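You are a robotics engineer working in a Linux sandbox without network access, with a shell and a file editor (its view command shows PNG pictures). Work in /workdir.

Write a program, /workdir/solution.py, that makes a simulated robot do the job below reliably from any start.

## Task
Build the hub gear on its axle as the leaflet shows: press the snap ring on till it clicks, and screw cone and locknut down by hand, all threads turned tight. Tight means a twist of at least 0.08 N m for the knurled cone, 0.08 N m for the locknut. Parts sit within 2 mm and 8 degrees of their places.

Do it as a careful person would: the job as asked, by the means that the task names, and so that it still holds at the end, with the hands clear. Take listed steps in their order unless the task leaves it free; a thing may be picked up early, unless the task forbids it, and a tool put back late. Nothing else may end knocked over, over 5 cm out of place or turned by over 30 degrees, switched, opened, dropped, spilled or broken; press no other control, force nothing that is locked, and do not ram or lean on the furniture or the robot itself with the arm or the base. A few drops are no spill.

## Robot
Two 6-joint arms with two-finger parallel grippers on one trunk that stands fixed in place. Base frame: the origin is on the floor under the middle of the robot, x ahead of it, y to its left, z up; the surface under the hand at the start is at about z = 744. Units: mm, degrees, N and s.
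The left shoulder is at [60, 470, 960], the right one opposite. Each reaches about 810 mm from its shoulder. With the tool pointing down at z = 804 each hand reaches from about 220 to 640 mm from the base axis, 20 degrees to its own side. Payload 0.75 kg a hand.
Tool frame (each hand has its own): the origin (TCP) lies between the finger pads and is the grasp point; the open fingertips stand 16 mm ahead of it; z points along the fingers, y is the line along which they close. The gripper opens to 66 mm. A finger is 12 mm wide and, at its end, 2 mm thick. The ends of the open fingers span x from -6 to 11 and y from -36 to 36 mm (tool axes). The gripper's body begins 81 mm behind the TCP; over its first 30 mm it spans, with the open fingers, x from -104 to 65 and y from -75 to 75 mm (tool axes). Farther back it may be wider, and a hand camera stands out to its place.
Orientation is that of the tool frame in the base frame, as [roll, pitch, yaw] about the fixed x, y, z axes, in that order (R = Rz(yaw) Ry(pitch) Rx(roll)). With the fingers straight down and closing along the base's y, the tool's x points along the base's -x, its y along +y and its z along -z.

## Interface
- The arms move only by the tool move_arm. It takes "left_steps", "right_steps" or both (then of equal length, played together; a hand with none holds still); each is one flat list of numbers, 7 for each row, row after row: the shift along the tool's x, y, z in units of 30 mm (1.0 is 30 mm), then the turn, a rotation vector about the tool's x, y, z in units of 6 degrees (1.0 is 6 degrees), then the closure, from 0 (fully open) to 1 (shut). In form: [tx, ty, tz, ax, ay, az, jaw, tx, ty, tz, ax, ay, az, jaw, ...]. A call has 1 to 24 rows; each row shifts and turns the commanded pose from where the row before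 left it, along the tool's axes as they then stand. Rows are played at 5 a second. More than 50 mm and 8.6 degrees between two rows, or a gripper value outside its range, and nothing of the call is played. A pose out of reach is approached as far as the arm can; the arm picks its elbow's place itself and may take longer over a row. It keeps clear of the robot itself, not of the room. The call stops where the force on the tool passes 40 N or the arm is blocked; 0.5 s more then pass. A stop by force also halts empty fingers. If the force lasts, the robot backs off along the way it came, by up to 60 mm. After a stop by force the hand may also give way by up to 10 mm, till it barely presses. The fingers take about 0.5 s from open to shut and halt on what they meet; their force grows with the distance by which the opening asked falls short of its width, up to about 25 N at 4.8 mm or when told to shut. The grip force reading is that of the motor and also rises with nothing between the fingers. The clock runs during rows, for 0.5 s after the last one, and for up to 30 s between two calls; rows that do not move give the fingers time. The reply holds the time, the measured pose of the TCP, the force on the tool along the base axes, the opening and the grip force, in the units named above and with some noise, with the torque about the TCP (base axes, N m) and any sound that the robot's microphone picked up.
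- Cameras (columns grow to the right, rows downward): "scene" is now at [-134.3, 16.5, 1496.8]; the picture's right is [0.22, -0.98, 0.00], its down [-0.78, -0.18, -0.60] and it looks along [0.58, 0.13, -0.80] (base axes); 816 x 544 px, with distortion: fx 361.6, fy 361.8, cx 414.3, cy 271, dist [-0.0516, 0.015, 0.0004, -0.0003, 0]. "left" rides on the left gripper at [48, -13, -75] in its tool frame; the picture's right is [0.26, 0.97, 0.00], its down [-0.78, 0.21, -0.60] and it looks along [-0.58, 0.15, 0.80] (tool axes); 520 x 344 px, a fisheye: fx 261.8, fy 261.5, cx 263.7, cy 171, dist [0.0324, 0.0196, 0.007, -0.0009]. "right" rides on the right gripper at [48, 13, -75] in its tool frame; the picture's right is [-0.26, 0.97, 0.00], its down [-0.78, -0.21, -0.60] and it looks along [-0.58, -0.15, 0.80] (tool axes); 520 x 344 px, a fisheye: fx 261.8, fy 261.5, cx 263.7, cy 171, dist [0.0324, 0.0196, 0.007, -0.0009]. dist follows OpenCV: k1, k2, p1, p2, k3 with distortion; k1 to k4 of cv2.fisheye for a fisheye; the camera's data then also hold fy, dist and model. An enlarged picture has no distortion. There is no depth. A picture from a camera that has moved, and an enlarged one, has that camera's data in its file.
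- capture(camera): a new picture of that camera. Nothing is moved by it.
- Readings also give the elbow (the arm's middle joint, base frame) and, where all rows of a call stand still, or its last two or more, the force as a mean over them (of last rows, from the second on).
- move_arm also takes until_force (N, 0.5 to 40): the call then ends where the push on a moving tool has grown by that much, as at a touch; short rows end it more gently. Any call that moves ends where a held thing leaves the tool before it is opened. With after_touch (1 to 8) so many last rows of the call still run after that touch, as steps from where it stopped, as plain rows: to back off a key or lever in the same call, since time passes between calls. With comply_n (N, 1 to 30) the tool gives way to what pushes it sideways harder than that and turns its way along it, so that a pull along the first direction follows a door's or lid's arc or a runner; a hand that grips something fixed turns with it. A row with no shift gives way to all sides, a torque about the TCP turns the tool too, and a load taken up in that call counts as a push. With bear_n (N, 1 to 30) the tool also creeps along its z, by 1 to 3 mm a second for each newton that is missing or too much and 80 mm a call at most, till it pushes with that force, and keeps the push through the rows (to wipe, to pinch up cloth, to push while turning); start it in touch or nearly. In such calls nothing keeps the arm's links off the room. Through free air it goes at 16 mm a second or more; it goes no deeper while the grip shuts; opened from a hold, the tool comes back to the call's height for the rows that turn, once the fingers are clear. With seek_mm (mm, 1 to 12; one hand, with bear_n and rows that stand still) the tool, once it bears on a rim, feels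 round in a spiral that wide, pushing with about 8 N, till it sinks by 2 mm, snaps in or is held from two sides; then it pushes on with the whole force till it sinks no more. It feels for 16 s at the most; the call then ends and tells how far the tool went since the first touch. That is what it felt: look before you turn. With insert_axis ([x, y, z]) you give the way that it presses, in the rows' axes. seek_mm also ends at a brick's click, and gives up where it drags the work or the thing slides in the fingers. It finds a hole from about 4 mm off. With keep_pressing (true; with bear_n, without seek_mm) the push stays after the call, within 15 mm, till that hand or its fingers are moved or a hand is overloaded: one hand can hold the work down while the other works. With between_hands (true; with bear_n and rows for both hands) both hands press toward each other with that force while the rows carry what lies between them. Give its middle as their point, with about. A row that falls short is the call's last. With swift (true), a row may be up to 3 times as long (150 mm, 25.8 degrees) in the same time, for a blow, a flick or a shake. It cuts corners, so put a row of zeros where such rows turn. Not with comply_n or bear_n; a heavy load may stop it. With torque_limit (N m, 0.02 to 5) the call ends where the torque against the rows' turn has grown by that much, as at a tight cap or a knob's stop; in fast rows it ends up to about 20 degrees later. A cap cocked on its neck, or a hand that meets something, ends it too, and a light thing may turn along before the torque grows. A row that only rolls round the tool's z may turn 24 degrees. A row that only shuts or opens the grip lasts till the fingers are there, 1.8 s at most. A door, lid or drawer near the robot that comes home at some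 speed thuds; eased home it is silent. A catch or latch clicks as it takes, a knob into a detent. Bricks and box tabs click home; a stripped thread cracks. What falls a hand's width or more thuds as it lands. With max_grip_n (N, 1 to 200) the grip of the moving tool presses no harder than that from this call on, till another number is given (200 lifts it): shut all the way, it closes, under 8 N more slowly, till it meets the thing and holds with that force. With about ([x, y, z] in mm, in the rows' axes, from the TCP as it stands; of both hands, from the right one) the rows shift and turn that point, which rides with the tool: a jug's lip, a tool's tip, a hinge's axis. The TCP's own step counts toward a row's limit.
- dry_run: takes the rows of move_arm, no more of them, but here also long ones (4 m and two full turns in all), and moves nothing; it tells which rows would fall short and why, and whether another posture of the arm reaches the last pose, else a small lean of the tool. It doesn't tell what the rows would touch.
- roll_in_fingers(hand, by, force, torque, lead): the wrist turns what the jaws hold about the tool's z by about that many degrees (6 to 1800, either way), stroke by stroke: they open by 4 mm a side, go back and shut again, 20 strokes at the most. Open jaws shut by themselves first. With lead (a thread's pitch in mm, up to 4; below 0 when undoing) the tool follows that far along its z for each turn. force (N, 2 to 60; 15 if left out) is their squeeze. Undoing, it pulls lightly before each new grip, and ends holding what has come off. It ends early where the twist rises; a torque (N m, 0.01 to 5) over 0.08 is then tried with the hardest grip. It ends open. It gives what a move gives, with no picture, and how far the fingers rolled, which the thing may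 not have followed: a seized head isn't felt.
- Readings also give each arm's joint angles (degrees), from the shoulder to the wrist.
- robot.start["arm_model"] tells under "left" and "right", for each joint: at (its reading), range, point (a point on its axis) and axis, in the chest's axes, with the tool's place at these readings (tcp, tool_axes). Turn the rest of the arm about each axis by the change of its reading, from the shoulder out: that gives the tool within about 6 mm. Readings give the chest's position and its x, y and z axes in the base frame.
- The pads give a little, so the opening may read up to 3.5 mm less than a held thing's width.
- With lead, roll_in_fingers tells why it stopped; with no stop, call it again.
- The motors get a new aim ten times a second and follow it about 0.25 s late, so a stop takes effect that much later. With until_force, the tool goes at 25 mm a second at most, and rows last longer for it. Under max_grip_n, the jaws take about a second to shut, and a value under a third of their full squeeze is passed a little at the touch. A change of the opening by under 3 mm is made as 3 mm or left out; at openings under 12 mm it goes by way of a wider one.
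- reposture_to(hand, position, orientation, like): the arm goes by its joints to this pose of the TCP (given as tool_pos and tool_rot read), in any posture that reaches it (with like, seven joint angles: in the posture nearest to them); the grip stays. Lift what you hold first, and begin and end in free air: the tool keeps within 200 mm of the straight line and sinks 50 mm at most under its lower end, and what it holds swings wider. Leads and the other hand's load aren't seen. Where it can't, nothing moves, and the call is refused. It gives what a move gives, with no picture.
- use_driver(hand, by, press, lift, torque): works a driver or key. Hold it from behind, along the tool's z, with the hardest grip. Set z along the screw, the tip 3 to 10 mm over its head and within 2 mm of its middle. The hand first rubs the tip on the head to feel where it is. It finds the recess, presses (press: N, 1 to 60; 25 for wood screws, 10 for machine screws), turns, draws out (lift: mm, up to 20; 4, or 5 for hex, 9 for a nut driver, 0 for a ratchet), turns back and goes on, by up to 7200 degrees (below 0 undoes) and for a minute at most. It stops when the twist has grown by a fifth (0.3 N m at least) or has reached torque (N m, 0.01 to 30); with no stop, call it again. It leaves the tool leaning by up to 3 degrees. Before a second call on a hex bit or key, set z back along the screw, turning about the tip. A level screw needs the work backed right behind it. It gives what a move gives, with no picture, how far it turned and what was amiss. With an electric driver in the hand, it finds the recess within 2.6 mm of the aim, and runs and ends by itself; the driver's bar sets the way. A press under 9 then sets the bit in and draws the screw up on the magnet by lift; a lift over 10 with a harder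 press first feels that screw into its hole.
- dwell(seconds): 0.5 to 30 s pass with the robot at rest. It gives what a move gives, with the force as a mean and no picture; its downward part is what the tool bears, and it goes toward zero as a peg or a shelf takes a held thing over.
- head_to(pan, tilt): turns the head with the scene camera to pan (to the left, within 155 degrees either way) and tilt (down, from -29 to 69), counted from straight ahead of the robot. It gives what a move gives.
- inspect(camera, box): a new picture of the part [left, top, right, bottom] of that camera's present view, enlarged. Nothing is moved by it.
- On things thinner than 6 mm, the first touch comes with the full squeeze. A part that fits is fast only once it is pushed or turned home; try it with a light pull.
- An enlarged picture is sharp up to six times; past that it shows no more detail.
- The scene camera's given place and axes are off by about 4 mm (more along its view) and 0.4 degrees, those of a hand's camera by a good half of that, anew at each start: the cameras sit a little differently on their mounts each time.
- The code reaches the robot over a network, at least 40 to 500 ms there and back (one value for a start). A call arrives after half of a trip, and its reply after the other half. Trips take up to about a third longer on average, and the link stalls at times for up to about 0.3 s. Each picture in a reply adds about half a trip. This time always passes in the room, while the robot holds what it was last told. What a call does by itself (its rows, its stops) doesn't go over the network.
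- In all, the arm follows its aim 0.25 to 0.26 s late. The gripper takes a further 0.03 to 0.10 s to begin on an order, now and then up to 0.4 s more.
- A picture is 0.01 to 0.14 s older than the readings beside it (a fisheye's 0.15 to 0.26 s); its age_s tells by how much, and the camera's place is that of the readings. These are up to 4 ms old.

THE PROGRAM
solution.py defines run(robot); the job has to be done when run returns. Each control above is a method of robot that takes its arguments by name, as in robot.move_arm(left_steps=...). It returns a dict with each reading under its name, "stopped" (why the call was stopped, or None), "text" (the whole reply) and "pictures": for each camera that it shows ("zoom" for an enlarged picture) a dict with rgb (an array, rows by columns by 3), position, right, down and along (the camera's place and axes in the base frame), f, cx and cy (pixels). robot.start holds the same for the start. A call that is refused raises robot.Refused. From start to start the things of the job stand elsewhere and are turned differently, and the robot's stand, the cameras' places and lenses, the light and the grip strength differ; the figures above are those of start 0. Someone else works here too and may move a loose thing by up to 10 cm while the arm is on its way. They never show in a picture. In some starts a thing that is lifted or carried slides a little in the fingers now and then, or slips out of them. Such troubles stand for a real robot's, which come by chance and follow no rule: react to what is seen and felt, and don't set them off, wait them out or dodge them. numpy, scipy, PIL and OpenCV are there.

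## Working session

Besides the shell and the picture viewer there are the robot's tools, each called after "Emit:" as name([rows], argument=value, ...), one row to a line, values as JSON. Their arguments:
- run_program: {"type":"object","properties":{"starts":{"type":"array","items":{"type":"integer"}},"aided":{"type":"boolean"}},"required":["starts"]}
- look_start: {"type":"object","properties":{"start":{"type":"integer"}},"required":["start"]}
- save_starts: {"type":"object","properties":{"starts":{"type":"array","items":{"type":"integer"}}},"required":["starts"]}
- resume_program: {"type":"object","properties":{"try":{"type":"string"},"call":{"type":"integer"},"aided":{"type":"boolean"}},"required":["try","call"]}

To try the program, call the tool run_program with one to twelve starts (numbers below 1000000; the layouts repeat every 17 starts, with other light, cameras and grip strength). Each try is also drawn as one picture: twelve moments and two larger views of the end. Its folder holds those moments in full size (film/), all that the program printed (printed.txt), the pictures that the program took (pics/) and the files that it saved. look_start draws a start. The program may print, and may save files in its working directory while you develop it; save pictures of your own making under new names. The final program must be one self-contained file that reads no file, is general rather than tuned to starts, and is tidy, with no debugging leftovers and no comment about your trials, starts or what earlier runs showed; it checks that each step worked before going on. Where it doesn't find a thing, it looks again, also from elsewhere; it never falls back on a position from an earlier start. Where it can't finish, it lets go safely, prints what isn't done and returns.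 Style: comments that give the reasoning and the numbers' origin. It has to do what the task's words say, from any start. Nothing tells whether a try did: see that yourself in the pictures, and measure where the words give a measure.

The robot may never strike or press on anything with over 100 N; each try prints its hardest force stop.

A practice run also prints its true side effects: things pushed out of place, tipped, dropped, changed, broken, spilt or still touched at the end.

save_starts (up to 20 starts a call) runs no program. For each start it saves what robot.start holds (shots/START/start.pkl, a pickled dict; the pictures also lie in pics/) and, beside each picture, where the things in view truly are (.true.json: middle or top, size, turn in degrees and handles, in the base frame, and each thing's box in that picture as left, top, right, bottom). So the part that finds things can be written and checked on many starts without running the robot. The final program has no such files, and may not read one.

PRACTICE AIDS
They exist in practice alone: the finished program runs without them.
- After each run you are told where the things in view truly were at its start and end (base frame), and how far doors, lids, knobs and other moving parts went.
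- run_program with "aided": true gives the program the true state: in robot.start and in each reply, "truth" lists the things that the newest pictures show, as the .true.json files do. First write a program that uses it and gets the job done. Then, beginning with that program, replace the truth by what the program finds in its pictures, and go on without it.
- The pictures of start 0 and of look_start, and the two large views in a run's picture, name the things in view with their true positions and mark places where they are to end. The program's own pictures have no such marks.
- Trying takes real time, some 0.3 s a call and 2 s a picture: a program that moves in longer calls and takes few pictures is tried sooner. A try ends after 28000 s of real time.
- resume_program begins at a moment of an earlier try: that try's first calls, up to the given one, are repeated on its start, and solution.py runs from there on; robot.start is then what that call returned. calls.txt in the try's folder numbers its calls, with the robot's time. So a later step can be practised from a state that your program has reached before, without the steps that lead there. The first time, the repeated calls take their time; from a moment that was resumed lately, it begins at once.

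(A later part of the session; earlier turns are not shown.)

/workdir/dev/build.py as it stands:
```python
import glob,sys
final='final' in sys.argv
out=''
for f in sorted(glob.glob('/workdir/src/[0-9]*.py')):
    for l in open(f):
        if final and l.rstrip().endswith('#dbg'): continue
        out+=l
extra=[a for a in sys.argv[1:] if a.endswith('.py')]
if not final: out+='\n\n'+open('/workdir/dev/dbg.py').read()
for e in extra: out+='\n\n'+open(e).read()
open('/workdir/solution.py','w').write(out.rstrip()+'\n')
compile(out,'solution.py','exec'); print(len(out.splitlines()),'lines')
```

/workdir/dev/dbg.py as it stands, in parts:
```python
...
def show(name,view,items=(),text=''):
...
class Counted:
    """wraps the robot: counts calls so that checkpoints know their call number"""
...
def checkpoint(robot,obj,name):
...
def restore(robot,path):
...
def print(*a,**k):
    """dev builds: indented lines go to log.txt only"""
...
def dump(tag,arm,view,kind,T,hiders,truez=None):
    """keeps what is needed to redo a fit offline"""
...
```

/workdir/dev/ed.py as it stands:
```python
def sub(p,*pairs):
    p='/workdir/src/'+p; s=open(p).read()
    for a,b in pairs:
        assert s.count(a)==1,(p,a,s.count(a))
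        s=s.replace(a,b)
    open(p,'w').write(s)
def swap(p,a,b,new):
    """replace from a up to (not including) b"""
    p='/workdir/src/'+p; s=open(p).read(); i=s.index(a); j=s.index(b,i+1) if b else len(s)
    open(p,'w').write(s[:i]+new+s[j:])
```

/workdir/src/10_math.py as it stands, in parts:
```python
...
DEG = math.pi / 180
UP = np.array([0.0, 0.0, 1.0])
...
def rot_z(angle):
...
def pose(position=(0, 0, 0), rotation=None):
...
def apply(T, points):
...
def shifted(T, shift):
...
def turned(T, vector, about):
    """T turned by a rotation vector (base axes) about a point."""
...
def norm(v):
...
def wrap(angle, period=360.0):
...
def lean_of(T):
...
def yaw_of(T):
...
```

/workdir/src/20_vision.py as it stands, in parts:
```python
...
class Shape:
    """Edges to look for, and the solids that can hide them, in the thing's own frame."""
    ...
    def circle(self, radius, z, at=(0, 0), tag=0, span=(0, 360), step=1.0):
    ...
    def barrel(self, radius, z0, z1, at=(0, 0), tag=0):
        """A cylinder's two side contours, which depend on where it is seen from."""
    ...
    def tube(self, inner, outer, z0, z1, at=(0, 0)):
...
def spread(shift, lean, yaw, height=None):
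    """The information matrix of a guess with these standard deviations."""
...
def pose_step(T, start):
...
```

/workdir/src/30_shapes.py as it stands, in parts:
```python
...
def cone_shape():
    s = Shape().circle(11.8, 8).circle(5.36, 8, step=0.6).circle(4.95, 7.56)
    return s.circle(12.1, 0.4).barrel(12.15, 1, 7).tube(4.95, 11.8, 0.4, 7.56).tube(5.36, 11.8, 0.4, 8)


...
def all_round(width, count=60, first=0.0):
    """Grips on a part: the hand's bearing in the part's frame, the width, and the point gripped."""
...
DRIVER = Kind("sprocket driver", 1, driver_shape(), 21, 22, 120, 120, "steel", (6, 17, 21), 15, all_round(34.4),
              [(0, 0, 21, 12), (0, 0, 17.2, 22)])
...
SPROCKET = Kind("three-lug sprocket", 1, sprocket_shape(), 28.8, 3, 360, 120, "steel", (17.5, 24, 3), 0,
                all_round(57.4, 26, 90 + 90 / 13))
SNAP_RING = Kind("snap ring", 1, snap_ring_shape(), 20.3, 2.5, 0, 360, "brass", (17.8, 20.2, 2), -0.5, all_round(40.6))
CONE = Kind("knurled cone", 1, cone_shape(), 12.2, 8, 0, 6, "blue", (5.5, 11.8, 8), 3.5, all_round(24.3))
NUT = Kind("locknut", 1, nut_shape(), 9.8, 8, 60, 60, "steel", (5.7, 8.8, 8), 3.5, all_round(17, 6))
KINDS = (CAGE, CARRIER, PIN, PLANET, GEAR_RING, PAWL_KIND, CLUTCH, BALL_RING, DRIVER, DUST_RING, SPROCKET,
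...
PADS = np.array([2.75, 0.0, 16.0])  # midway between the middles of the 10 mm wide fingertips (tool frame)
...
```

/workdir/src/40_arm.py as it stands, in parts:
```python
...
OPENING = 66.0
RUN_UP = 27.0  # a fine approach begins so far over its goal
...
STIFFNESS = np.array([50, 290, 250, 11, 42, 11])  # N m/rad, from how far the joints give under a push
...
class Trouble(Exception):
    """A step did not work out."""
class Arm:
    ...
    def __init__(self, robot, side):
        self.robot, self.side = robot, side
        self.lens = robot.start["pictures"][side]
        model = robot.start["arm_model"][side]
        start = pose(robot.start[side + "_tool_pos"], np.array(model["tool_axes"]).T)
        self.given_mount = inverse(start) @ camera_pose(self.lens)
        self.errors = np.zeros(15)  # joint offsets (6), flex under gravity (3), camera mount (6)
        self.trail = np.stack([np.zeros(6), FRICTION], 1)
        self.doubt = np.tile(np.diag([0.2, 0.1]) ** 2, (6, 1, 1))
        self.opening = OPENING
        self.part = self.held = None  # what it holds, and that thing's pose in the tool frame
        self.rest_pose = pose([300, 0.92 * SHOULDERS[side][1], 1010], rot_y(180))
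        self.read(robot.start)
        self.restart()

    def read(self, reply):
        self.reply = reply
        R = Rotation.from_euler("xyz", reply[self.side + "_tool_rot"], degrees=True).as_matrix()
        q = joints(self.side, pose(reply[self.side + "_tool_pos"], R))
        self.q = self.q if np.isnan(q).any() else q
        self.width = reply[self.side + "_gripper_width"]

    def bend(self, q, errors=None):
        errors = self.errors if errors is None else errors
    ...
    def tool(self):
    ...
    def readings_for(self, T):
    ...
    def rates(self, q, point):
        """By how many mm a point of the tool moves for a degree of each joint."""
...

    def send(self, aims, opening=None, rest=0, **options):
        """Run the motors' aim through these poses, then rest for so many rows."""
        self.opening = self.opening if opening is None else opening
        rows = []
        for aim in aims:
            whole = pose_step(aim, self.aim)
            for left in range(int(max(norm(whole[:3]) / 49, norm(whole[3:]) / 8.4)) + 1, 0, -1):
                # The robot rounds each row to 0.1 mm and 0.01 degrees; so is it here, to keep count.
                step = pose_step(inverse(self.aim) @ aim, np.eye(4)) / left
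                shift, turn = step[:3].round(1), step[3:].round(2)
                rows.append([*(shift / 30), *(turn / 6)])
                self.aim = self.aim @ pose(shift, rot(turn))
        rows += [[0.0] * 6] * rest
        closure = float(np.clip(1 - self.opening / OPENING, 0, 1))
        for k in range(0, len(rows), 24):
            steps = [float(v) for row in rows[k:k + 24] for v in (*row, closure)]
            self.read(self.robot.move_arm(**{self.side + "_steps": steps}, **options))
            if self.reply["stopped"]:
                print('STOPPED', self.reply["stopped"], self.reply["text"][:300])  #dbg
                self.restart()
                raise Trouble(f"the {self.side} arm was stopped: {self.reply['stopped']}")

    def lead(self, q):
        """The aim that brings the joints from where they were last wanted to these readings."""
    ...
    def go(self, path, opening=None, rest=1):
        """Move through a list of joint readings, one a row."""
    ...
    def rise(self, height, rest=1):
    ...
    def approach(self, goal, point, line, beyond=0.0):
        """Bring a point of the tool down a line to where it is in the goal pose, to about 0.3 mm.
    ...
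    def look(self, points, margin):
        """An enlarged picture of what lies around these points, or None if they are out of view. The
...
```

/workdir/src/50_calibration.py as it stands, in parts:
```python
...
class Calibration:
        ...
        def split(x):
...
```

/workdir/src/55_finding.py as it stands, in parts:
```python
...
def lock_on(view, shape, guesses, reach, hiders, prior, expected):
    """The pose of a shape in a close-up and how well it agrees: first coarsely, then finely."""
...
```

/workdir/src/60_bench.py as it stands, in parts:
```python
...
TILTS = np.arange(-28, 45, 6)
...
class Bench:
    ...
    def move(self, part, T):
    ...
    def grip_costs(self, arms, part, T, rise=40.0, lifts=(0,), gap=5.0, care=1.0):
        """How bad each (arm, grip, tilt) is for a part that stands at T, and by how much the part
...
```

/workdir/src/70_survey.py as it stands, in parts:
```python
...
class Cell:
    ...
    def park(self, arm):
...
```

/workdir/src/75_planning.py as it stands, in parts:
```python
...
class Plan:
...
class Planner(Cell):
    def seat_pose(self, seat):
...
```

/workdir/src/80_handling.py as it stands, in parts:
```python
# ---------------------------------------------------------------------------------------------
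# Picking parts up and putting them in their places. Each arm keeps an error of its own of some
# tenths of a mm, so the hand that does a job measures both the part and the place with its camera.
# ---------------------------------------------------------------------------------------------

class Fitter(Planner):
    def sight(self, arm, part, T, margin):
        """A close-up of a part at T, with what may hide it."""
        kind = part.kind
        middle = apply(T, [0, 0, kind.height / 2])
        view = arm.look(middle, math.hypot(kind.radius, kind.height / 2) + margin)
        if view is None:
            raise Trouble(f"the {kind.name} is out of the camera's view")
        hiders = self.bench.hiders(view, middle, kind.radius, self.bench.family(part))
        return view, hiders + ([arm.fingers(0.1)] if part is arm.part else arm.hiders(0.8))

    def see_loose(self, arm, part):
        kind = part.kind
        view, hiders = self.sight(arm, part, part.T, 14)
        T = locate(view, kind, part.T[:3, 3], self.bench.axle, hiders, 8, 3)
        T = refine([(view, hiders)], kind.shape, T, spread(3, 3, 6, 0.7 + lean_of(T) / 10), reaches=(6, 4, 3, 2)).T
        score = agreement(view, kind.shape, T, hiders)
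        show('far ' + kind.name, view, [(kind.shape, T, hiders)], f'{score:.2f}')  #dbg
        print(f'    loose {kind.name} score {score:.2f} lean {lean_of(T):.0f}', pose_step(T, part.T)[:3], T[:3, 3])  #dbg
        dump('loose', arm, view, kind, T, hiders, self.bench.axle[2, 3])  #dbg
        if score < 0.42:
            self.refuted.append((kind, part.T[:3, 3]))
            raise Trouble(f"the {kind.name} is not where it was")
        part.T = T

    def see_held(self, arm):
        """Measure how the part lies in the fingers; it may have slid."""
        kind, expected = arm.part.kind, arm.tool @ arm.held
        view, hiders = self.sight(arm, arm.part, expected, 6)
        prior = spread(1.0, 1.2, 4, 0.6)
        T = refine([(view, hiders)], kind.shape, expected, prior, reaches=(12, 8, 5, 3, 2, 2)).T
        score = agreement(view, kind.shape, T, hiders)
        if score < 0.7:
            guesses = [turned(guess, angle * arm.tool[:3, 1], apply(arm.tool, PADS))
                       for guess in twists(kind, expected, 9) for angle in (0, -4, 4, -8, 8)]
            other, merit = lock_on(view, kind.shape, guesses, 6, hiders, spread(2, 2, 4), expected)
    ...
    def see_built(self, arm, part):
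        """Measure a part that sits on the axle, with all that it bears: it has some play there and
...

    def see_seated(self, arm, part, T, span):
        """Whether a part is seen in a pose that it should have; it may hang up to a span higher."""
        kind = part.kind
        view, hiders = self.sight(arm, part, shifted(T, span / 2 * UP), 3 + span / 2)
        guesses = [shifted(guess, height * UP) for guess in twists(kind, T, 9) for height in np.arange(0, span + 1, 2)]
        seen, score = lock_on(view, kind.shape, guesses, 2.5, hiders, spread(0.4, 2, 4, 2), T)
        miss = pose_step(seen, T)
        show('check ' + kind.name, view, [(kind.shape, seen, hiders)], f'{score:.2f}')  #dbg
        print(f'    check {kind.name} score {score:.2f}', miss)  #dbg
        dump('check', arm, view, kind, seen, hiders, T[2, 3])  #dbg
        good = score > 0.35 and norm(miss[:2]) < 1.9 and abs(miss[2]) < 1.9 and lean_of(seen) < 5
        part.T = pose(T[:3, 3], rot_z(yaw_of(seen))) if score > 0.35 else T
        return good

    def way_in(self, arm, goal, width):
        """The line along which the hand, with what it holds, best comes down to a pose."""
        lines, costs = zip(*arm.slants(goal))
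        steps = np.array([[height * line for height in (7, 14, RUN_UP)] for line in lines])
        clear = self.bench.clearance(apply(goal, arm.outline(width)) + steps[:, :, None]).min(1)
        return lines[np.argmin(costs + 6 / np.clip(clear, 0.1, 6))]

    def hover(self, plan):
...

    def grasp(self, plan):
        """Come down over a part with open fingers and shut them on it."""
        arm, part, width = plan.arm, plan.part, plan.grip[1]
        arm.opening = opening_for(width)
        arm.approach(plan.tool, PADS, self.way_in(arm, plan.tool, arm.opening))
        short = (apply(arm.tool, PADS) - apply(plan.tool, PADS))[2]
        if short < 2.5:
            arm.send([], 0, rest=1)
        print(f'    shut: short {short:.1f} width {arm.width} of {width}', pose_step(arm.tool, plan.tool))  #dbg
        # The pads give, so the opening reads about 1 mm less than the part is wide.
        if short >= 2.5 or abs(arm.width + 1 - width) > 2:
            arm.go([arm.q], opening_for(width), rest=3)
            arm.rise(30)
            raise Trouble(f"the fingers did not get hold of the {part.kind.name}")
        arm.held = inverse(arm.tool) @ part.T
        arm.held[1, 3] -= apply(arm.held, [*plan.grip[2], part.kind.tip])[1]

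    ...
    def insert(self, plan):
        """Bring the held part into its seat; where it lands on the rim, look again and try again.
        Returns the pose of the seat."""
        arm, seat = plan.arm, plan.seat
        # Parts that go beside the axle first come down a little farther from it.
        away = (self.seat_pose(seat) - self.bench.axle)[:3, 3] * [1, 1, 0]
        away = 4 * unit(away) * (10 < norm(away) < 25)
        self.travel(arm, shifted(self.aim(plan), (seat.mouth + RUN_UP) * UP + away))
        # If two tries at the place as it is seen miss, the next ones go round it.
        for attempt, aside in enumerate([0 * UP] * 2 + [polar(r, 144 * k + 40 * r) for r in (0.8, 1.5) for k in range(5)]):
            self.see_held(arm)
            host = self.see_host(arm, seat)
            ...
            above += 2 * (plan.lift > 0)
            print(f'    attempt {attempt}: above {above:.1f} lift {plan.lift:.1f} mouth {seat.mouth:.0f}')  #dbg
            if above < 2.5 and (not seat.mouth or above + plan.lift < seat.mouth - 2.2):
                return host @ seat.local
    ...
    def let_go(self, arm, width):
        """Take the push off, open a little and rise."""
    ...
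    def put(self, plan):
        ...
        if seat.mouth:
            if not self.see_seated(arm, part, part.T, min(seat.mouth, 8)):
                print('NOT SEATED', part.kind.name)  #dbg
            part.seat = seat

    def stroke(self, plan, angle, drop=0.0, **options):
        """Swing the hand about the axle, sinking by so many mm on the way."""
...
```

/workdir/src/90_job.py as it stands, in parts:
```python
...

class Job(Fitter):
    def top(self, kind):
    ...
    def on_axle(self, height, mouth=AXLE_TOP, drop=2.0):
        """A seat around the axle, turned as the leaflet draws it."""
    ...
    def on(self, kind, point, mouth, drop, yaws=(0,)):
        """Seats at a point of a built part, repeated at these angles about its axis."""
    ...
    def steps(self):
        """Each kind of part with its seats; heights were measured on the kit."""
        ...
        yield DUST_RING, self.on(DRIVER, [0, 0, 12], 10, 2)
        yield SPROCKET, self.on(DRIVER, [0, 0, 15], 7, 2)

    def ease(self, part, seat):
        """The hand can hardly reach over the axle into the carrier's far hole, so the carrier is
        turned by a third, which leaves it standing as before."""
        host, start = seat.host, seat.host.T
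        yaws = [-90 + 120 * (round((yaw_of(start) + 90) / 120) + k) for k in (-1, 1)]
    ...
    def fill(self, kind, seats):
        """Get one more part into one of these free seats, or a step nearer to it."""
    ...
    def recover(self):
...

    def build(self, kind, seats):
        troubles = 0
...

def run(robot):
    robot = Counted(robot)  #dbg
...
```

View /tmp/m.png

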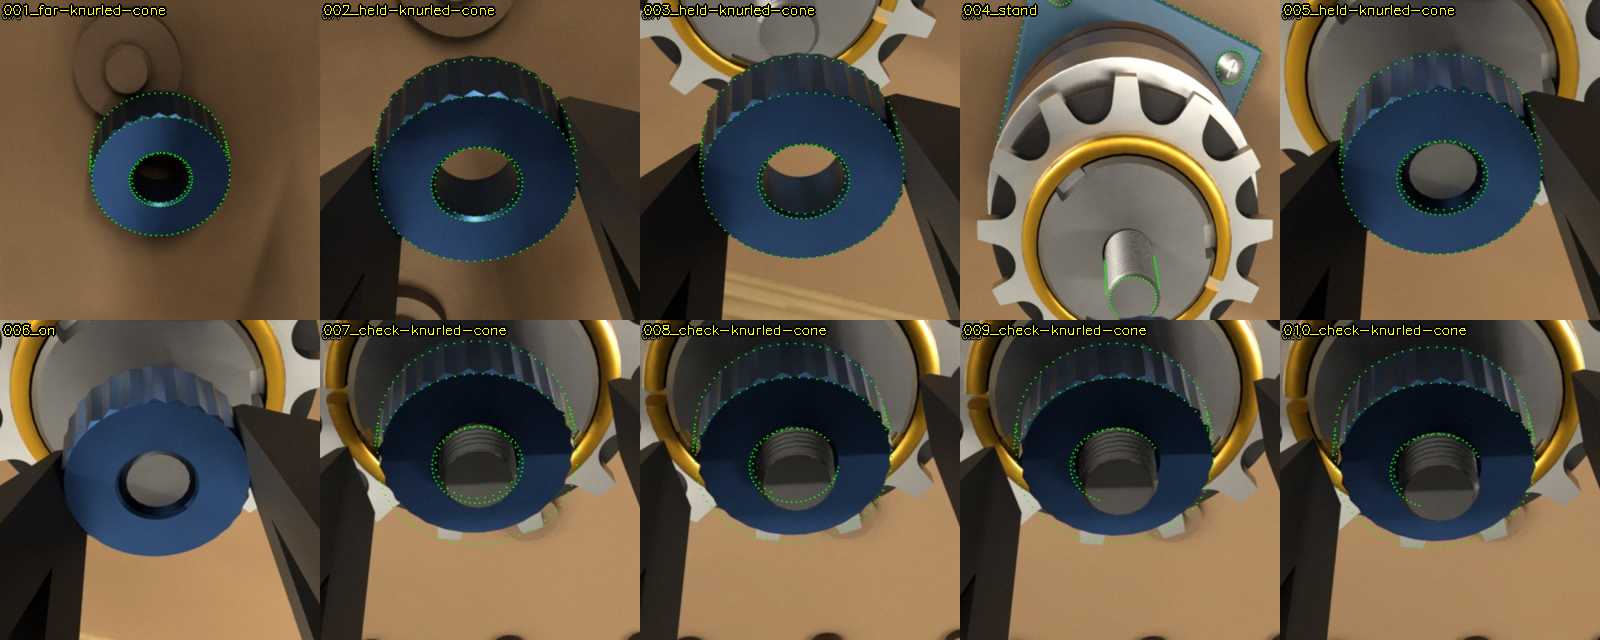

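```bash
cd /workdir
python3 - <<'E'
exec(open('/workdir/dev/ed.py').read())
sub('40_arm.py',
('''        self.width = reply[self.side + "_gripper_width"]
''','''        self.width = reply[self.side + "_gripper_width"]
        self.heard += str(reply.get("heard") or "")
'''),
('''        self.opening = OPENING
''','''        self.opening, self.heard = OPENING, ""
'''),
('''    def send(self, aims''','''    def bearing_down(self, q, point, force):
        """Where to aim the joints so that, held up at q, a point of the tool pushes straight down.
        Merely aiming lower would also push outward, with more than half of that force."""
        return q - force * self.rates(q, point)[2] / 1000 / DEG ** 2 / STIFFNESS

    def send(self, aims'''))
swap('80_handling.py','    def see_seated(','    def way_in(','''    def see_over(self, arm, part, T, span, twist=9):
        """The pose of a part that is expected at T or up to a span higher, or None if it is not seen."""
        kind = part.kind
        view, hiders = self.sight(arm, part, shifted(T, span / 2 * UP), 3 + span / 2)
        guesses = [shifted(guess, height * UP) for guess in twists(kind, T, twist) for height in np.arange(0, span + 1, 2)]
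        seen, score = lock_on(view, kind.shape, guesses, 2.5, hiders, spread(0.6, 2, 4, 3), T)
        show('check ' + kind.name, view, [(kind.shape, seen, hiders)], f'{score:.2f}')  #dbg
        print(f'    check {kind.name} score {score:.2f}', pose_step(seen, T))  #dbg
        dump('check', arm, view, kind, seen, hiders, T[2, 3])  #dbg
        return seen if score > 0.35 else None

''')
sub('80_handling.py',
('''    def grasp(self, plan):
        """Come down over a part with open fingers and shut them on it."""''','''    def grasp(self, plan, force=200):
        """Come down over a part with open fingers and shut them on it; 200 N sets no limit."""'''),
("arm.send([], 0, rest=1)","arm.send([], 0, rest=1, max_grip_n=force)"),
("if above < 2.5 and (not seat.mouth or above + plan.lift < seat.mouth - 2.2):","if above < 2.5 and (not seat.mouth or above + plan.lift < max(seat.mouth - 2.2, 1.4 + attempt / 8)):"),
('''            if not self.see_seated(arm, part, part.T, min(seat.mouth, 8)):
                print('NOT SEATED', part.kind.name)  #dbg
''','''            seen = self.see_over(arm, part, shifted(part.T, -2 * UP), min(seat.mouth, 8) + 2)
            if seen is None or norm((seen - T)[:2, 3]) > 1.9 or abs((seen - T)[2, 3]) > 1.9 or lean_of(seen) > 5:
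                print('NOT SEATED', part.kind.name)  #dbg
            else:
                part.T = pose(T[:3, 3], rot_z(yaw_of(seen)))
'''))
s=open('/workdir/src/80_handling.py').read()
open('/workdir/src/80_handling.py','w').write(s[:s.index('    def stroke(')].rstrip()+'\n\n\n')
open('/workdir/src/85_fastening.py','w').write('''# ---------------------------------------------------------------------------------------------
# Turning, pressing and screwing parts that sit on the axle.
# ---------------------------------------------------------------------------------------------

PITCH = 1.0
THREADS = {CONE: 98.0, NUT: 106.0}  # the heights at which they come to bear
# The pads' friction is about 1, so these squeezes (N) slip at about 0.25 N m: three times what
# counts as tight, and harmless to the thread.
SQUEEZES = {CONE: 10, NUT: 13}
# The twist is read from the motors, whose friction adds up to 0.08 N m to the 0.08 that are asked.
TIGHT = 0.17


class Fastener(Fitter):
    def stroke(self, plan, angle, push=0.0):
        """Swing the gripped part about its axis, and tell the twist that it bears at the end. With
        a push it is on a thread, and goes in steps that end as soon as it is tight."""
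        arm, start, axis = plan.arm, plan.arm.tool, plan.part.T[:3, 3]
        angles = np.linspace(0, angle, math.ceil(abs(angle) / 7.6) + 1)[1:]
        twists = [0.0]
        for some in np.array_split(angles, math.ceil(len(angles) / 3) if push else 1):
            path = [arm.readings_for(shifted(turned(start, a * UP, axis), bool(push) * a / 360 * PITCH * UP)) for a in some]
            arm.send([arm.lead(arm.bearing_down(q, PADS, push)) for q in path], rest=0 if push else 1)
            twists.append(arm.reply[arm.side + "_torque"][2])
            if min(twists[-2:]) > TIGHT:
                break
        print('    twists', *twists[1:], 'w', arm.width, arm.heard, (apply(arm.tool, PADS) - apply(start, PADS)))  #dbg
        turn = wrap(yaw_of(arm.tool @ arm.held) - yaw_of(plan.part.T))
        self.bench.move(plan.part, plan.part.T @ pose(rotation=rot_z(turn)))
        self.let_go(arm, plan.grip[1])
        return min(twists[-2:])

    def plan_stroke(self, part, angle, lift=0):
        """The grip for the longest easy stroke, up to an angle, on a part that sits on the axle."""
        kind = part.kind
        costs = worst = self.bench.grip_costs(self.arms, part, part.T, RUN_UP, (lift,), gap=4, care=0.5)[0]
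        step, best = math.copysign(360 / len(kind.grips), angle), None
        for k in range(1, math.ceil(angle / step - 0.01) + 1):
            worst = np.maximum(worst, np.roll(costs, -k * int(np.sign(angle)), 1))
            a, g, t = np.unravel_index(worst.argmin(), worst.shape)
            if best and worst[a, g, t] > costs.min() + 1.5:
                break
            best = Plan(worst[a, g, t], self.arms[a], part, kind.grips[g], TILTS[t], turn=step * min(k, angle / step))
        if best.cost == np.inf:
            raise Trouble(f"no hand can reach the {kind.name}")
        print(f'  stroke {kind.name} {best.arm.side} by {best.turn:.0f} tilt {best.tilt} cost {best.cost:.1f}')  #dbg
        return best

    def turn(self, part, yaw):
        """Turn a part that sits on the axle to a yaw."""
        for _ in range(6):
            if abs(wrap(yaw - yaw_of(part.T))) < 3:
                return
            plan = self.plan_stroke(part, wrap(yaw - yaw_of(part.T)))
            self.hover(plan)
            self.see_built(plan.arm, part)
            self.grasp(plan)
            self.stroke(plan, plan.turn)
            self.see_built(plan.arm, part)

    def clicked(self):
        return any(sound in arm.heard for arm in self.arms for sound in ("snap", "click"))

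    def press_home(self, ring):
        """Push the snap ring down with both fingertips till it clicks; that takes about 21 N."""
        plan = self.plan_stroke(ring, 6, lift=4)
        arm, T = plan.arm, self.seat_pose(ring.seat)
        for _ in range(3):
            if self.clicked():
                return
            self.hover(plan)
            seen = self.see_over(arm, ring, shifted(T, -2 * UP), 6)
            if seen is None:
                raise Trouble("the snap ring is not on the driver")
            # The lower corners of the fingertips go on the wire's crest, clear of the driver's wall.
            corners, R = PADS + [np.clip(plan.tilt / 2, -5, 5), 0, 0], plan.tool[:3, :3]
            goal = pose(seen[:3, 3] + (SNAP_RING.height + 1) * UP - R @ corners, R)
            arm.opening = 37
            arm.approach(goal, corners, self.way_in(arm, goal, arm.opening))
            touch = arm.q
            for force in range(4, 33, 4):
                arm.send([arm.lead(arm.bearing_down(touch, corners, force))], rest=2)
                print('    press', force, apply(arm.tool, corners) - apply(goal, corners), arm.reply[arm.side + '_ft_force'], arm.heard)  #dbg
                if self.clicked():
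                    break
            arm.go([arm.q])
            arm.rise(30)
        if not self.clicked():
            raise Trouble("the snap ring does not click")

    def see_on_thread(self, arm, part):
        """Measure how far down a threaded part is. Returns how far it has still to go."""
        home = self.bench.axle[2, 3] + THREADS[part.kind]
        low = pose([*self.bench.axle[:2, 3], max(home - 1, part.T[2, 3] - 3)], part.T[:3, :3])
        seen = self.see_over(arm, part, low, 6, 30)
        if seen is None:
            raise Trouble(f"the {part.kind.name} is not seen on the thread")
        part.T = pose(seen[:3, 3], rot_z(yaw_of(seen)))
        return seen[2, 3] - home

    def screw_down(self, part):
        """Run a threaded part down clockwise, stroke by stroke, till it is tight at its height."""
        kind, turns = part.kind, 0.0
        while turns < 16:
            plan = self.plan_stroke(part, -330)
            self.hover(plan)
            left = self.see_on_thread(plan.arm, part)
            self.grasp(plan, SQUEEZES[kind])
            tight = self.stroke(plan, plan.turn, push=2.0) > TIGHT
            turns -= plan.turn / 360
            print(f'    left {left:.1f} turns {turns:.1f} tight {tight}')  #dbg
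            if tight and self.see_on_thread(plan.arm, part) < 1.8:
                return
        raise Trouble(f"the {kind.name} does not come tight")


''')
sub('90_job.py',("class Job(Fitter)","class Job(Fastener)"),
('''        yield SPROCKET, self.on(DRIVER, [0, 0, 15], 7, 2)
''','''        yield SPROCKET, self.on(DRIVER, [0, 0, 15], 7, 2)
        # The last three come to rest short of their places: on the catch, and on the thread's start.
        yield SNAP_RING, self.on(DRIVER, [0, 0, 19.7], 2.5, 1.5)
        yield CONE, self.on_axle(105)
        yield NUT, self.on_axle(112, drop=0)
'''))
swap('90_job.py','    def build(','def run(','''    def fasten(self, part):
        if part.kind is SNAP_RING:
            self.press_home(part)
        elif part.kind in THREADS:
            self.screw_down(part)

    def build(self, kind, seats):
        for arm in self.arms:
            arm.heard = ""
        for _ in range(5):
            try:
                while free := [seat for seat in seats if all(p.seat is not seat for p in self.bench.parts)]:
                    self.fill(kind, free)
                    checkpoint(self.robot, self, f'{sum(p.built for p in self.bench.parts):02d}')  #dbg
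                return self.fasten(self.top(kind))
            except Trouble as trouble:
                print(f"Trouble: {trouble}. Looking at the bench again.")
                self.recover()
        raise Trouble(f"the {kind.name} could not be fitted")


''')
E
cat > dev/x43.py <<'E'
def run(robot):
    robot=Counted(robot); job=restore(robot,'/workdir/runs/035_start26/ck/17.pkl')
    d=job.top(DRIVER); d.seat.local[2,3]+=1; job.bench.move(d,shifted(d.T,UP))
    job.__class__=Job
    for a in job.arms: a.heard=''
    try:
        for k,(kind,seats) in enumerate(job.steps()):
            if kind in (SNAP_RING,CONE,NUT):
                job.build(kind,seats); checkpoint(robot,job,'f'+kind.name.split()[-1])
        for a in job.arms: job.park(a)
    except Trouble as t: print('Trouble',t)
E
python3 dev/build.py dev/x43.py
```

```text
2060 lines
```

Emit:
resume_program(try="035_start26", call=821)

```text
start 26: the program ran to its end; ended at 1624 s after 379 calls; force stops 0; side effects: none; picture: runs/041_start26/film.png
truly, at the start (base frame, mm): ball cage middle [385.0, 38.0, 753.0], turned -90.0 degrees; ball cage middle [385.0, -25.0, 753.0], turned -90.0 degrees; planet carrier middle [460.0, -12.0, 753.0], turned -90.0 degrees; planet pin middle [413.0, -161.0, 754.0], turned 153.0 degrees; planet gear middle [333.0, -64.0, 749.0], turned -104.0 degrees; planet pin middle [438.0, -180.0, 754.0], turned -46.0 degrees; planet gear middle [333.0, -152.0, 751.0], turned -98.0 degrees; planet pin middle [446.0, 41.0, 754.0], turned 59.0 degrees; planet gear middle [322.0, -198.0, 753.0], turned -90.0 degrees; gear ring middle [545.0, -27.0, 755.0], turned 96.0 degrees; pawl middle [332.0, -282.0, 750.0], turned -100.0 degrees; pawl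 middle [524.0, -210.0, 750.0], turned 126.0 degrees; bronze clutch middle [385.0, -88.0, 754.0], turned -90.0 degrees; ball ring middle [580.0, -109.0, 753.0], turned -1.0 degrees; sprocket driver middle [447.0, -250.0, 756.0], turned -93.0 degrees; dust ring middle [542.0, -295.0, 753.0], turned -90.0 degrees
truly, at the end (base frame, mm): planet carrier middle [482.0, -130.0, 784.0], turned -106.0 degrees; gear ring middle [482.0, -130.0, 800.0], turned 89.0 degrees; ball ring middle [482.0, -130.0, 815.0], turned 5.0 degrees; sprocket driver middle [482.0, -130.0, 831.0], turned 148.0 degrees; dust ring middle [482.0, -130.0, 833.0], turned 11.0 degrees; three-lug sprocket middle [482.0, -130.0, 836.0], turned -92.0 degrees; snap ring middle [482.0, -130.0, 840.0], turned 178.0 degrees; knurled cone middle [482.0, -130.0, 847.0], turned -135.0 degrees; locknut middle [367.0, -235.0, 748.0], turned -76.0 degrees; cassette spacer middle [324.0, -462.0, 755.0], turned -90.0 degrees; cassette spacer middle [324.0, -393.0, 755.0], turned -90.0 degrees; fifteen-tooth cog middle [408.0, -402.0, 761.0], turned -90.0 degrees; cassette spacer middle [324.0, -531.0, 755.0], turned -90.0 degrees; fourteen-tooth cog middle [412.0, -497.0, 761.0], turned -90.0 degrees; cassette spacer middle [324.0, -600.0, 755.0], turned -90.0 degrees; cassette spacer middle [392.0, -600.0, 755.0], turned -90.0 degrees
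Trouble: the fingers did not get hold of the locknut. Looking at the bench again.
Trouble: the fingers did not get hold of the locknut. Looking at the bench again.
Trouble: the fingers did not get hold of the locknut. Looking at the bench again.
Trouble: the fingers did not get hold of the locknut. Looking at the bench again.
Trouble: the fingers did not get hold of the locknut. Looking at the bench again.
Trouble the locknut could not be fitted
```

```bash
cd /workdir; grep -v "approach\|redo" runs/041_start26/log.txt | cut -c1-150 | head -150
```

```text
  choose snap ring direct 5.7 pick 3.0 seat 2.4
    loose snap ring score 0.94 lean 0 [0.48 0.1  1.2 ] [ 384.84 -289.95  756.02]
  pick snap ring right cost 5.7 b 12 tilt 2 turn 0 lift 0.0
    shut: short -0.3 width 40.0 of 40.6 [ 0.02  0.08 -1.18  0.03 -0.22 -0.21]
    held snap ring score 0.81 w 40.0 [-0.51 -0.24  1.3  -2.05  0.14  0.23]
    held snap ring score 0.83 w 40.0 [ 0.14  0.06 -0.66  2.12  0.   -0.13]
    built sprocket driver score 0.78 [-0.32 -0.95  0.61 -0.52 -0.42 -2.46]
    sink 2:0.0 -2:1.9 [0.54 0.23]
    attempt 0: above -0.1 lift 0.0 mouth 2
    check snap ring score 0.91 [-0.11  0.35  2.25 -0.23 -0.98 -0.02]
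== checkpoint 18 call 854
  stroke snap ring right by 6 tilt 2 cost 3.3
    check snap ring score 0.85 [ 0.1   0.4   2.43  0.37  0.31 -0.  ]
    press 4 [-0.87 -0.16 -1.3 ] [2.6, 1.8, 8.6] 
    press 8 [-1.1  -0.37 -1.3 ] [-2.4, -3.2, 8.9] 
    press 12 [-1.13 -0.38 -1.49] [-2.9, -1.9, 12.7] 
    press 16 [-0.68  0.04 -1.89] [3.3, 2.3, 16.9] 
    press 20 [-0.99 -0.03 -2.47] [-1.1, -1.5, 17.9] snap
== checkpoint fring call 869
  choose knurled cone direct 2.0 pick 0.9 seat 1.0
    loose knurled cone score 0.78 lean 13 [-0.2   0.54  0.99] [ 376.33 -137.55  748.66]
  pick knurled cone right cost 1.9 b 114 tilt 8 turn 12 lift 0.0
    shut: short 0.6 width 22.6 of 24.3 [-0.17  0.07 -0.39 -0.09 -0.09 -0.41]
    held knurled cone score 0.78 w 22.6 [ 0.02 -0.17  0.17 -0.81  0.06  1.41]
    held knurled cone score 0.78 w 22.6 [-0.01 -0.02  0.12  0.06 -0.   -0.01]
    stand share 0.62 n 81 [ 0.02  0.07  0.05 -0.09 -0.01 -0.06]
    sink 10:0.0 6:0.1 1:1.0 -2:1.4 [ 0.3  -0.03]
    attempt 0: above -0.6 lift 0.0 mouth 11
    check knurled cone score 0.72 [ 0.22 -0.09  1.2  -0.01 -0.1   0.  ]
== checkpoint 19 call 901
  stroke knurled cone right by -330 tilt -10 cost 2.0
    check knurled cone score 0.75 [-1.27 -0.    2.35 -0.02  0.3   0.  ]
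    shut: short 0.3 width 23.3 of 24.3 [-0.42 -0.66 -0.36 -0.07 -0.26 -0.01]
    twists 0.04 0.05 0.04 0.13 0.06 0.06 0.06 0.04 0.06 0.06 0.07 0.07 0.07 0.0 0.05 w 23.3  [ 0.14  0.23 -1.21]
    left 6.4 turns 0.9 tight False
  stroke knurled cone right by -330 tilt -10 cost 2.1
    check knurled cone score 0.71 [-1.35  0.12  1.4   0.37 -0.37  0.  ]
    shut: short 0.2 width 22.9 of 24.3 [-0.01 -0.71 -2.6  -0.19  0.09  0.22]
    twists 0.11 0.06 0.07 0.1 0.1 0.07 0.06 0.04 0.04 0.03 0.04 0.05 0.07 0.04 0.08 w 22.9  [-0.31  0.25 -1.53]
    left 4.8 turns 1.8 tight False
  stroke knurled cone right by -330 tilt -10 cost 2.0
    check knurled cone score 0.77 [-1.12 -0.09  2.36 -0.16 -0.95  0.  ]
    shut: short -0.3 width 23.3 of 24.3 [ 0.65 -0.11 -0.96  0.   -0.16 -0.12]
    twists 0.1 0.09 0.07 0.07 0.09 0.1 0.06 0.05 0.08 0.03 0.11 0.06 0.05 0.05 0.04 w 22.9  [-0.67  0.45 -0.94]
    left 4.2 turns 2.8 tight False
  stroke knurled cone right by -330 tilt -10 cost 2.0
    check knurled cone score 0.77 [-1.17 -0.13  1.83 -0.85 -0.38  0.  ]
    shut: short 1.4 width 23.3 of 24.3 [-0.11 -0.09  0.99  0.07 -0.36  0.1 ]
    twists 0.02 0.02 0.1 0.07 0.06 0.09 0.12 0.02 0.07 0.04 0.04 0.06 0.02 0.02 0.03 w 23.3  [ 0.29  0.69 -1.2 ]
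    left 3.0 turns 3.7 tight False
  stroke knurled cone right by -330 tilt -10 cost 1.9
    check knurled cone score 0.71 [-1.3  -0.    2.51  0.38 -0.1   0.  ]
    shut: short 1.1 width 22.9 of 24.3 [-0.27 -0.34 -1.47 -0.09  0.1  -0.01]
    twists 0.05 0.06 0.09 0.1 0.09 0.07 0.03 0.1 0.07 0.04 0.05 0.09 0.05 0.05 0.03 w 22.9  [ 0.04 -0.26 -1.23]
    left 2.5 turns 4.6 tight False
  stroke knurled cone right by -330 tilt -10 cost 2.0
    check knurled cone score 0.68 [-1.23  0.03  2.27 -0.91 -0.34 -0.01]
    shut: short -0.0 width 22.9 of 24.3 [ 0.35 -0.23 -0.24 -0.05 -0.01 -0.25]
    twists 0.03 0.09 0.08 0.1 0.06 0.08 0.12 0.13 0.12 0.11 0.1 0.12 0.12 0.13 0.1 w 23.3  [-0.38 -0.07 -2.72]
    left 1.8 turns 5.5 tight False
  stroke knurled cone right by -330 tilt -10 cost 2.0
    check knurled cone score 0.69 [-1.38 -0.3   2.04 -1.    0.02  0.  ]
    shut: short 0.2 width 23.3 of 24.3 [ 0.1  -0.09 -0.57  0.17 -0.06  0.01]
    twists 0.11 0.15 0.11 0.19 0.25 w 21.5  [-0.77 10.21 -1.33]
    left 1.0 turns 6.4 tight True
    check knurled cone score 0.72 [ 0.    0.78  2.63 -0.07  0.25 -0.  ]
== checkpoint fcone call 1090
  choose locknut direct 2.9 pick 1.0 seat 1.8
    loose locknut score 0.80 lean 0 [ 0.96 -0.04 -0.04] [ 367.33 -233.29  745.15]
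  pick locknut right cost 2.9 b 0 tilt -4 turn 0 lift 0.0
    shut: short 0.9 width 18.5 of 17 [-0.13 -0.6   0.35 -0.09  0.01 -0.17]
Trouble: the fingers did not get hold of the locknut. Looking at the bench again.
   found locknut 1.15 [-114.86 -103.91    0.  ] 40 0
   missing []
  choose locknut direct 2.9 pick 1.0 seat 1.8
    loose locknut score 0.80 lean 0 [ 0.93 -0.38 -0.09] [ 366.91 -234.58  745.1 ]
  pick locknut right cost 3.0 b 0 tilt -4 turn 0 lift 0.0
    shut: short 0.4 width 18.5 of 17 [ 0.52 -0.44 -0.49 -0.01 -0.01 -0.19]
Trouble: the fingers did not get hold of the locknut. Looking at the bench again.
   found locknut 1.14 [-114.12 -104.79   -0.  ] 41 0
   missing []
  choose locknut direct 2.9 pick 1.0 seat 1.8
    loose locknut score 0.80 lean 0 [ 0.85  0.06 -0.05] [ 367.57 -235.01  745.13]
  pick locknut right cost 2.9 b 0 tilt -4 turn 0 lift 0.0
    shut: short -0.4 width 18.5 of 17 [-0.33  0.5  -1.21 -0.07 -0.07 -0.18]
Trouble: the fingers did not get hold of the locknut. Looking at the bench again.
   found locknut 1.14 [-114.46 -104.33   -0.  ] 40 0
   missing []
  choose locknut direct 2.9 pick 1.0 seat 1.8
    loose locknut score 0.81 lean 0 [ 0.66 -0.06  0.1 ] [ 367.04 -234.68  745.28]
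  pick locknut right cost 2.9 b 0 tilt -4 turn 0 lift 0.0
    shut: short 0.4 width 18.5 of 17 [ 0.3   1.17 -0.26 -0.   -0.01  0.01]
Trouble: the fingers did not get hold of the locknut. Looking at the bench again.
   found locknut 1.15 [-114.85 -104.07   -0.01] 41 0
   missing []
  choose locknut direct 2.9 pick 1.0 seat 1.8
    loose locknut score 0.81 lean 0 [ 0.65 -0.05 -0.22] [ 366.64 -234.41  744.95]
  pick locknut right cost 3.0 b 0 tilt -4 turn 0 lift 0.0
    shut: short 0.6 width 18.5 of 17 [-0.54 -0.75 -0.16 -0.22  0.22 -0.32]
Trouble: the fingers did not get hold of the locknut. Looking at the bench again.
   found locknut 1.16 [-115.29 -104.81    0.01] 41 0
   missing []
Trouble the locknut could not be fitted
```

```bash
cd /workdir; cat > dev/x44.py <<'E'
def run(robot):
    robot=Counted(robot); job=restore(robot,'/workdir/runs/041_start26/ck/fcone.pkl')
    try:
        part=[p for p in job.bench.parts if p.kind is NUT][0]
        arm=job.arms[1]
        for b in (0,10,20,30,40):
            plan=Plan(0,arm,part,(b,19,(0,0)),2)
            job.hover(plan); job.see_loose(arm,part); y0=yaw_of(part.T)
            arm.opening=30; arm.approach(plan.tool,PADS,job.way_in(arm,plan.tool,30))
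            arm.send([],0,rest=2); print(b,y0,arm.width)
            show('shut',arm.look(apply(part.T,[0,0,4]),18),[(NUT.shape,part.T)],f'{b} {arm.width}')
            job.let_go(arm,22)
    except Trouble as t: print('Trouble',t)
E
python3 dev/build.py dev/x44.py
```

```text
2062 lines
```

Emit:
resume_program(try="041_start26", call=1090)

```text
start 26: the program ran to its end; ended at 1576 s after 83 calls; force stops 0; side effects: none; picture: runs/042_start26/film.png
truly, at the start (base frame, mm): ball cage middle [385.0, 38.0, 753.0], turned -90.0 degrees; ball cage middle [385.0, -25.0, 753.0], turned -90.0 degrees; planet carrier middle [460.0, -12.0, 753.0], turned -90.0 degrees; planet pin middle [413.0, -161.0, 754.0], turned 153.0 degrees; planet gear middle [333.0, -64.0, 749.0], turned -104.0 degrees; planet pin middle [438.0, -180.0, 754.0], turned -46.0 degrees; planet gear middle [333.0, -152.0, 751.0], turned -98.0 degrees; planet pin middle [446.0, 41.0, 754.0], turned 59.0 degrees; planet gear middle [322.0, -198.0, 753.0], turned -90.0 degrees; gear ring middle [545.0, -27.0, 755.0], turned 96.0 degrees; pawl middle [332.0, -282.0, 750.0], turned -100.0 degrees; pawl middle [524.0, -210.0, 750.0], turned 126.0 degrees; bronze clutch middle [385.0, -88.0, 754.0], turned -90.0 degrees; ball ring middle [580.0, -109.0, 753.0], turned -1.0 degrees; sprocket driver middle [447.0, -250.0, 756.0], turned -93.0 degrees; dust ring middle [542.0, -295.0, 753.0], turned -90.0 degrees
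truly, at the end (base frame, mm): ball cage middle [482.0, -130.0, 825.0], turned -97.0 degrees; planet carrier middle [482.0, -130.0, 784.0], turned -106.0 degrees; gear ring middle [482.0, -130.0, 800.0], turned 89.0 degrees; ball ring middle [482.0, -130.0, 815.0], turned 5.0 degrees; sprocket driver middle [482.0, -130.0, 831.0], turned 148.0 degrees; dust ring middle [482.0, -130.0, 833.0], turned 11.0 degrees; three-lug sprocket middle [482.0, -130.0, 836.0], turned -92.0 degrees; snap ring middle [482.0, -130.0, 840.0], turned 178.0 degrees; knurled cone middle [482.0, -130.0, 847.0], turned -135.0 degrees; locknut middle [367.0, -235.0, 748.0], turned -89.0 degrees; cassette spacer middle [324.0, -393.0, 755.0], turned -90.0 degrees; fifteen-tooth cog middle [408.0, -402.0, 761.0], turned -90.0 degrees; cassette spacer middle [324.0, -462.0, 755.0], turned -90.0 degrees; twenty-one-tooth cog middle [520.0, -414.0, 761.0], turned -90.0 degrees; fourteen-tooth cog middle [412.0, -497.0, 761.0], turned -90.0 degrees; cassette spacer middle [324.0, -531.0, 755.0], turned -90.0 degrees
```

```bash
cd /workdir; grep -v "approach\|redo" runs/042_start26/log.txt | cut -c1-150; python3 dev/mont.py /tmp/m.png 5 320 runs/042_start26/dbg/*shut* $(ls runs/041_start26/dbg/*check-knurled* | tail -2) runs/041_start26/dbg/*check-snap*
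```

```text
    loose locknut score 0.80 lean 0 [ 1.08 -0.04  0.19] [ 367.44 -233.28  745.38]
0 43.04739993446351 19.2
    loose locknut score 0.77 lean 0 [-0.67 -1.35 -0.02] [ 366.77 -234.63  745.36]
10 43.593444862997565 16.6
    loose locknut score 0.78 lean 0 [-0.54  3.69 -0.48] [ 366.23 -230.94  744.88]
20 30.280787507639893 16.6
    loose locknut score 0.79 lean 0 [ 0.23 -1.34  0.38] [ 366.46 -232.28  745.26]
30 20.714791874433285 16.6
    loose locknut score 0.78 lean 0 [ 0.38 -0.45 -0.02] [ 366.84 -232.72  745.24]
40 21.10020139813573 16.6
```

View /tmp/m.png

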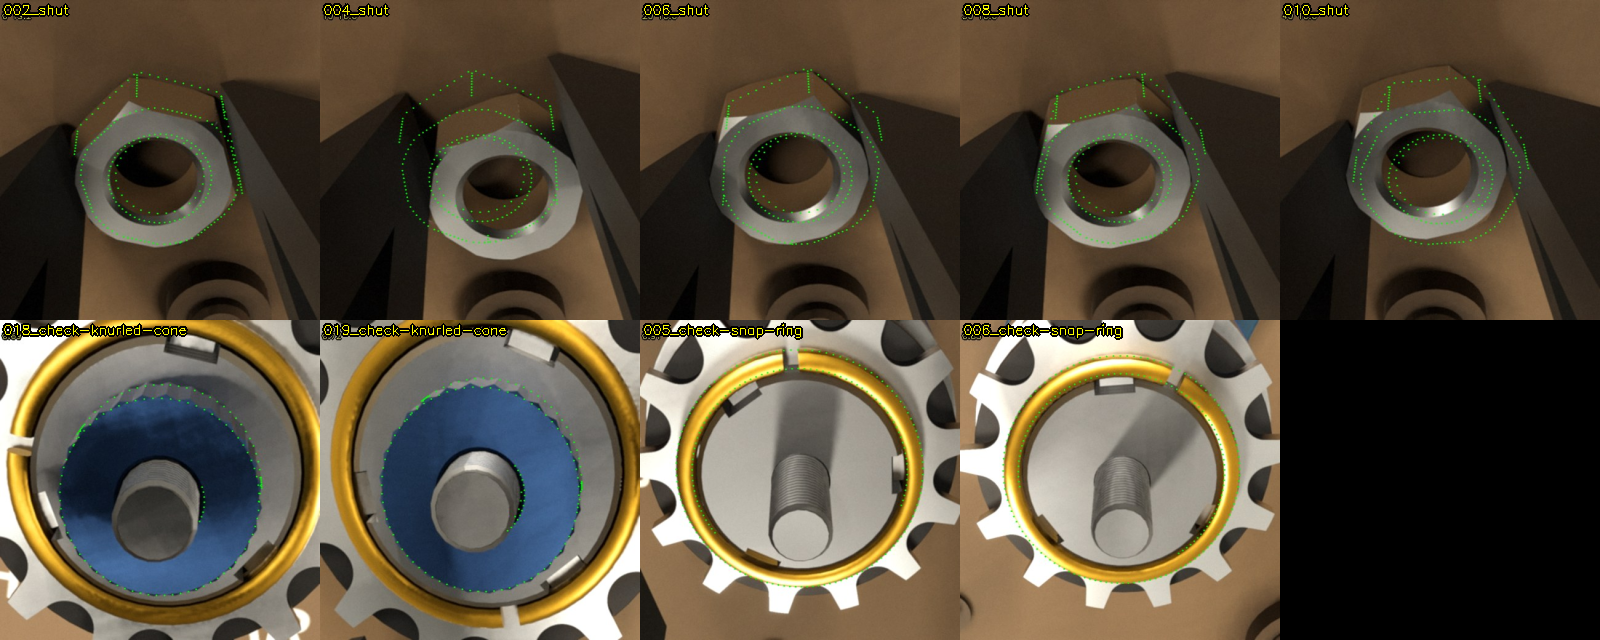

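```bash
cd /workdir
python3 - <<'E'
exec(open('/workdir/dev/ed.py').read())
sub('30_shapes.py',("all_round(17, 6))","all_round(17, 6, 30))"),
('''    s = Shape().circle(11.8, 8).circle(5.36, 8, step=0.6).circle(4.95, 7.56)
    return s.circle(12.1, 0.4).barrel(12.15, 1, 7).tube(4.95, 11.8, 0.4, 7.56).tube(5.36, 11.8, 0.4, 8)''',
'''    s = Shape().circle(11.8, 9).circle(5.36, 9, step=0.6).circle(4.95, 8.56)
    return s.circle(12.1, 1.4).barrel(12.15, 2, 8).tube(4.95, 11.8, 1.4, 8.56).tube(5.36, 11.8, 1.4, 9)'''),
('cone_shape(), 12.2, 8, 0, 6, "blue", (5.5, 11.8, 8), 3.5','cone_shape(), 12.2, 9, 0, 6, "blue", (5.5, 11.8, 9), 4.2'))
sub('85_fastening.py',("NUT: 106.0","NUT: 107.0"),
('''# The twist is read from the motors, whose friction adds up to 0.08 N m to the 0.08 that are asked.
TIGHT = 0.17''','''# The twist is read from the wrist's motor, whose friction adds 0.04 N m; 0.08 are asked for.
TIGHT = 0.17'''),
("math.ceil(len(angles) / 3)","math.ceil(len(angles) / 2)"),
('''            twists.append(arm.reply[arm.side + "_torque"][2])
            if min(twists[-2:]) > TIGHT:''','''            twists.append(arm.twist)
            if twists[-1] > TIGHT:'''),
("print('    twists', *twists[1:],","print('    twists', *np.round(twists[1:], 2),"),
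("return min(twists[-2:])","return twists[-1]"),
("self.plan_stroke(part, -330)","self.plan_stroke(part, -300)"))
sub('40_arm.py',('''        self.heard +=''','''        self.twist = -float(R[:, 2] @ reply[self.side + "_torque"])  # against rolling clockwise
        self.heard +='''))
sub('90_job.py',("self.on_axle(105)","self.on_axle(104)"),("self.on_axle(112, drop=0)","self.on_axle(113, drop=0)"))
E
cat > dev/x43.py <<'E'
def run(robot):
    robot=Counted(robot); job=restore(robot,'/workdir/runs/041_start26/ck/fcone.pkl')
    c=job.top(CONE); c.T[2,3]-=1
    try:
        for k,(kind,seats) in enumerate(job.steps()):
            if kind in (NUT,):
                job.build(kind,seats); checkpoint(robot,job,'f'+kind.name.split()[-1])
        for a in job.arms: job.park(a)
    except Trouble as t: print('Trouble',t)
E
python3 dev/build.py dev/x43.py
```

```text
2059 lines
```

Emit:
resume_program(try="041_start26", call=1090)

```text
start 26: the program ran to its end; ended at 1989 s after 384 calls; force stops 0; side effects: none; picture: runs/043_start26/film.png
truly, at the start (base frame, mm): ball cage middle [385.0, 38.0, 753.0], turned -90.0 degrees; ball cage middle [385.0, -25.0, 753.0], turned -90.0 degrees; planet carrier middle [460.0, -12.0, 753.0], turned -90.0 degrees; planet pin middle [413.0, -161.0, 754.0], turned 153.0 degrees; planet gear middle [333.0, -64.0, 749.0], turned -104.0 degrees; planet pin middle [438.0, -180.0, 754.0], turned -46.0 degrees; planet gear middle [333.0, -152.0, 751.0], turned -98.0 degrees; planet pin middle [446.0, 41.0, 754.0], turned 59.0 degrees; planet gear middle [322.0, -198.0, 753.0], turned -90.0 degrees; gear ring middle [545.0, -27.0, 755.0], turned 96.0 degrees; pawl middle [332.0, -282.0, 750.0], turned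 -100.0 degrees; pawl middle [524.0, -210.0, 750.0], turned 126.0 degrees; bronze clutch middle [385.0, -88.0, 754.0], turned -90.0 degrees; ball ring middle [580.0, -109.0, 753.0], turned -1.0 degrees; sprocket driver middle [447.0, -250.0, 756.0], turned -93.0 degrees; dust ring middle [542.0, -295.0, 753.0], turned -90.0 degrees
truly, at the end (base frame, mm): planet carrier middle [482.0, -130.0, 784.0], turned -106.0 degrees; gear ring middle [482.0, -130.0, 800.0], turned 89.0 degrees; ball ring middle [482.0, -130.0, 815.0], turned 5.0 degrees; sprocket driver middle [482.0, -130.0, 831.0], turned 148.0 degrees; dust ring middle [482.0, -130.0, 833.0], turned 11.0 degrees; three-lug sprocket middle [482.0, -130.0, 836.0], turned -92.0 degrees; snap ring middle [482.0, -130.0, 840.0], turned 178.0 degrees; knurled cone middle [482.0, -130.0, 847.0], turned -135.0 degrees; locknut middle [482.0, -130.0, 856.0], turned 30.0 degrees; cassette spacer middle [324.0, -462.0, 755.0], turned -90.0 degrees; cassette spacer middle [324.0, -393.0, 755.0], turned -90.0 degrees; fifteen-tooth cog middle [408.0, -402.0, 761.0], turned -90.0 degrees; cassette spacer middle [324.0, -531.0, 755.0], turned -90.0 degrees; fourteen-tooth cog middle [412.0, -497.0, 761.0], turned -90.0 degrees; cassette spacer middle [324.0, -600.0, 755.0], turned -90.0 degrees; cassette spacer middle [392.0, -600.0, 755.0], turned -90.0 degrees
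Trouble: the fingers did not get hold of the locknut. Looking at the bench again.
Trouble: the fingers did not get hold of the locknut. Looking at the bench again.
```

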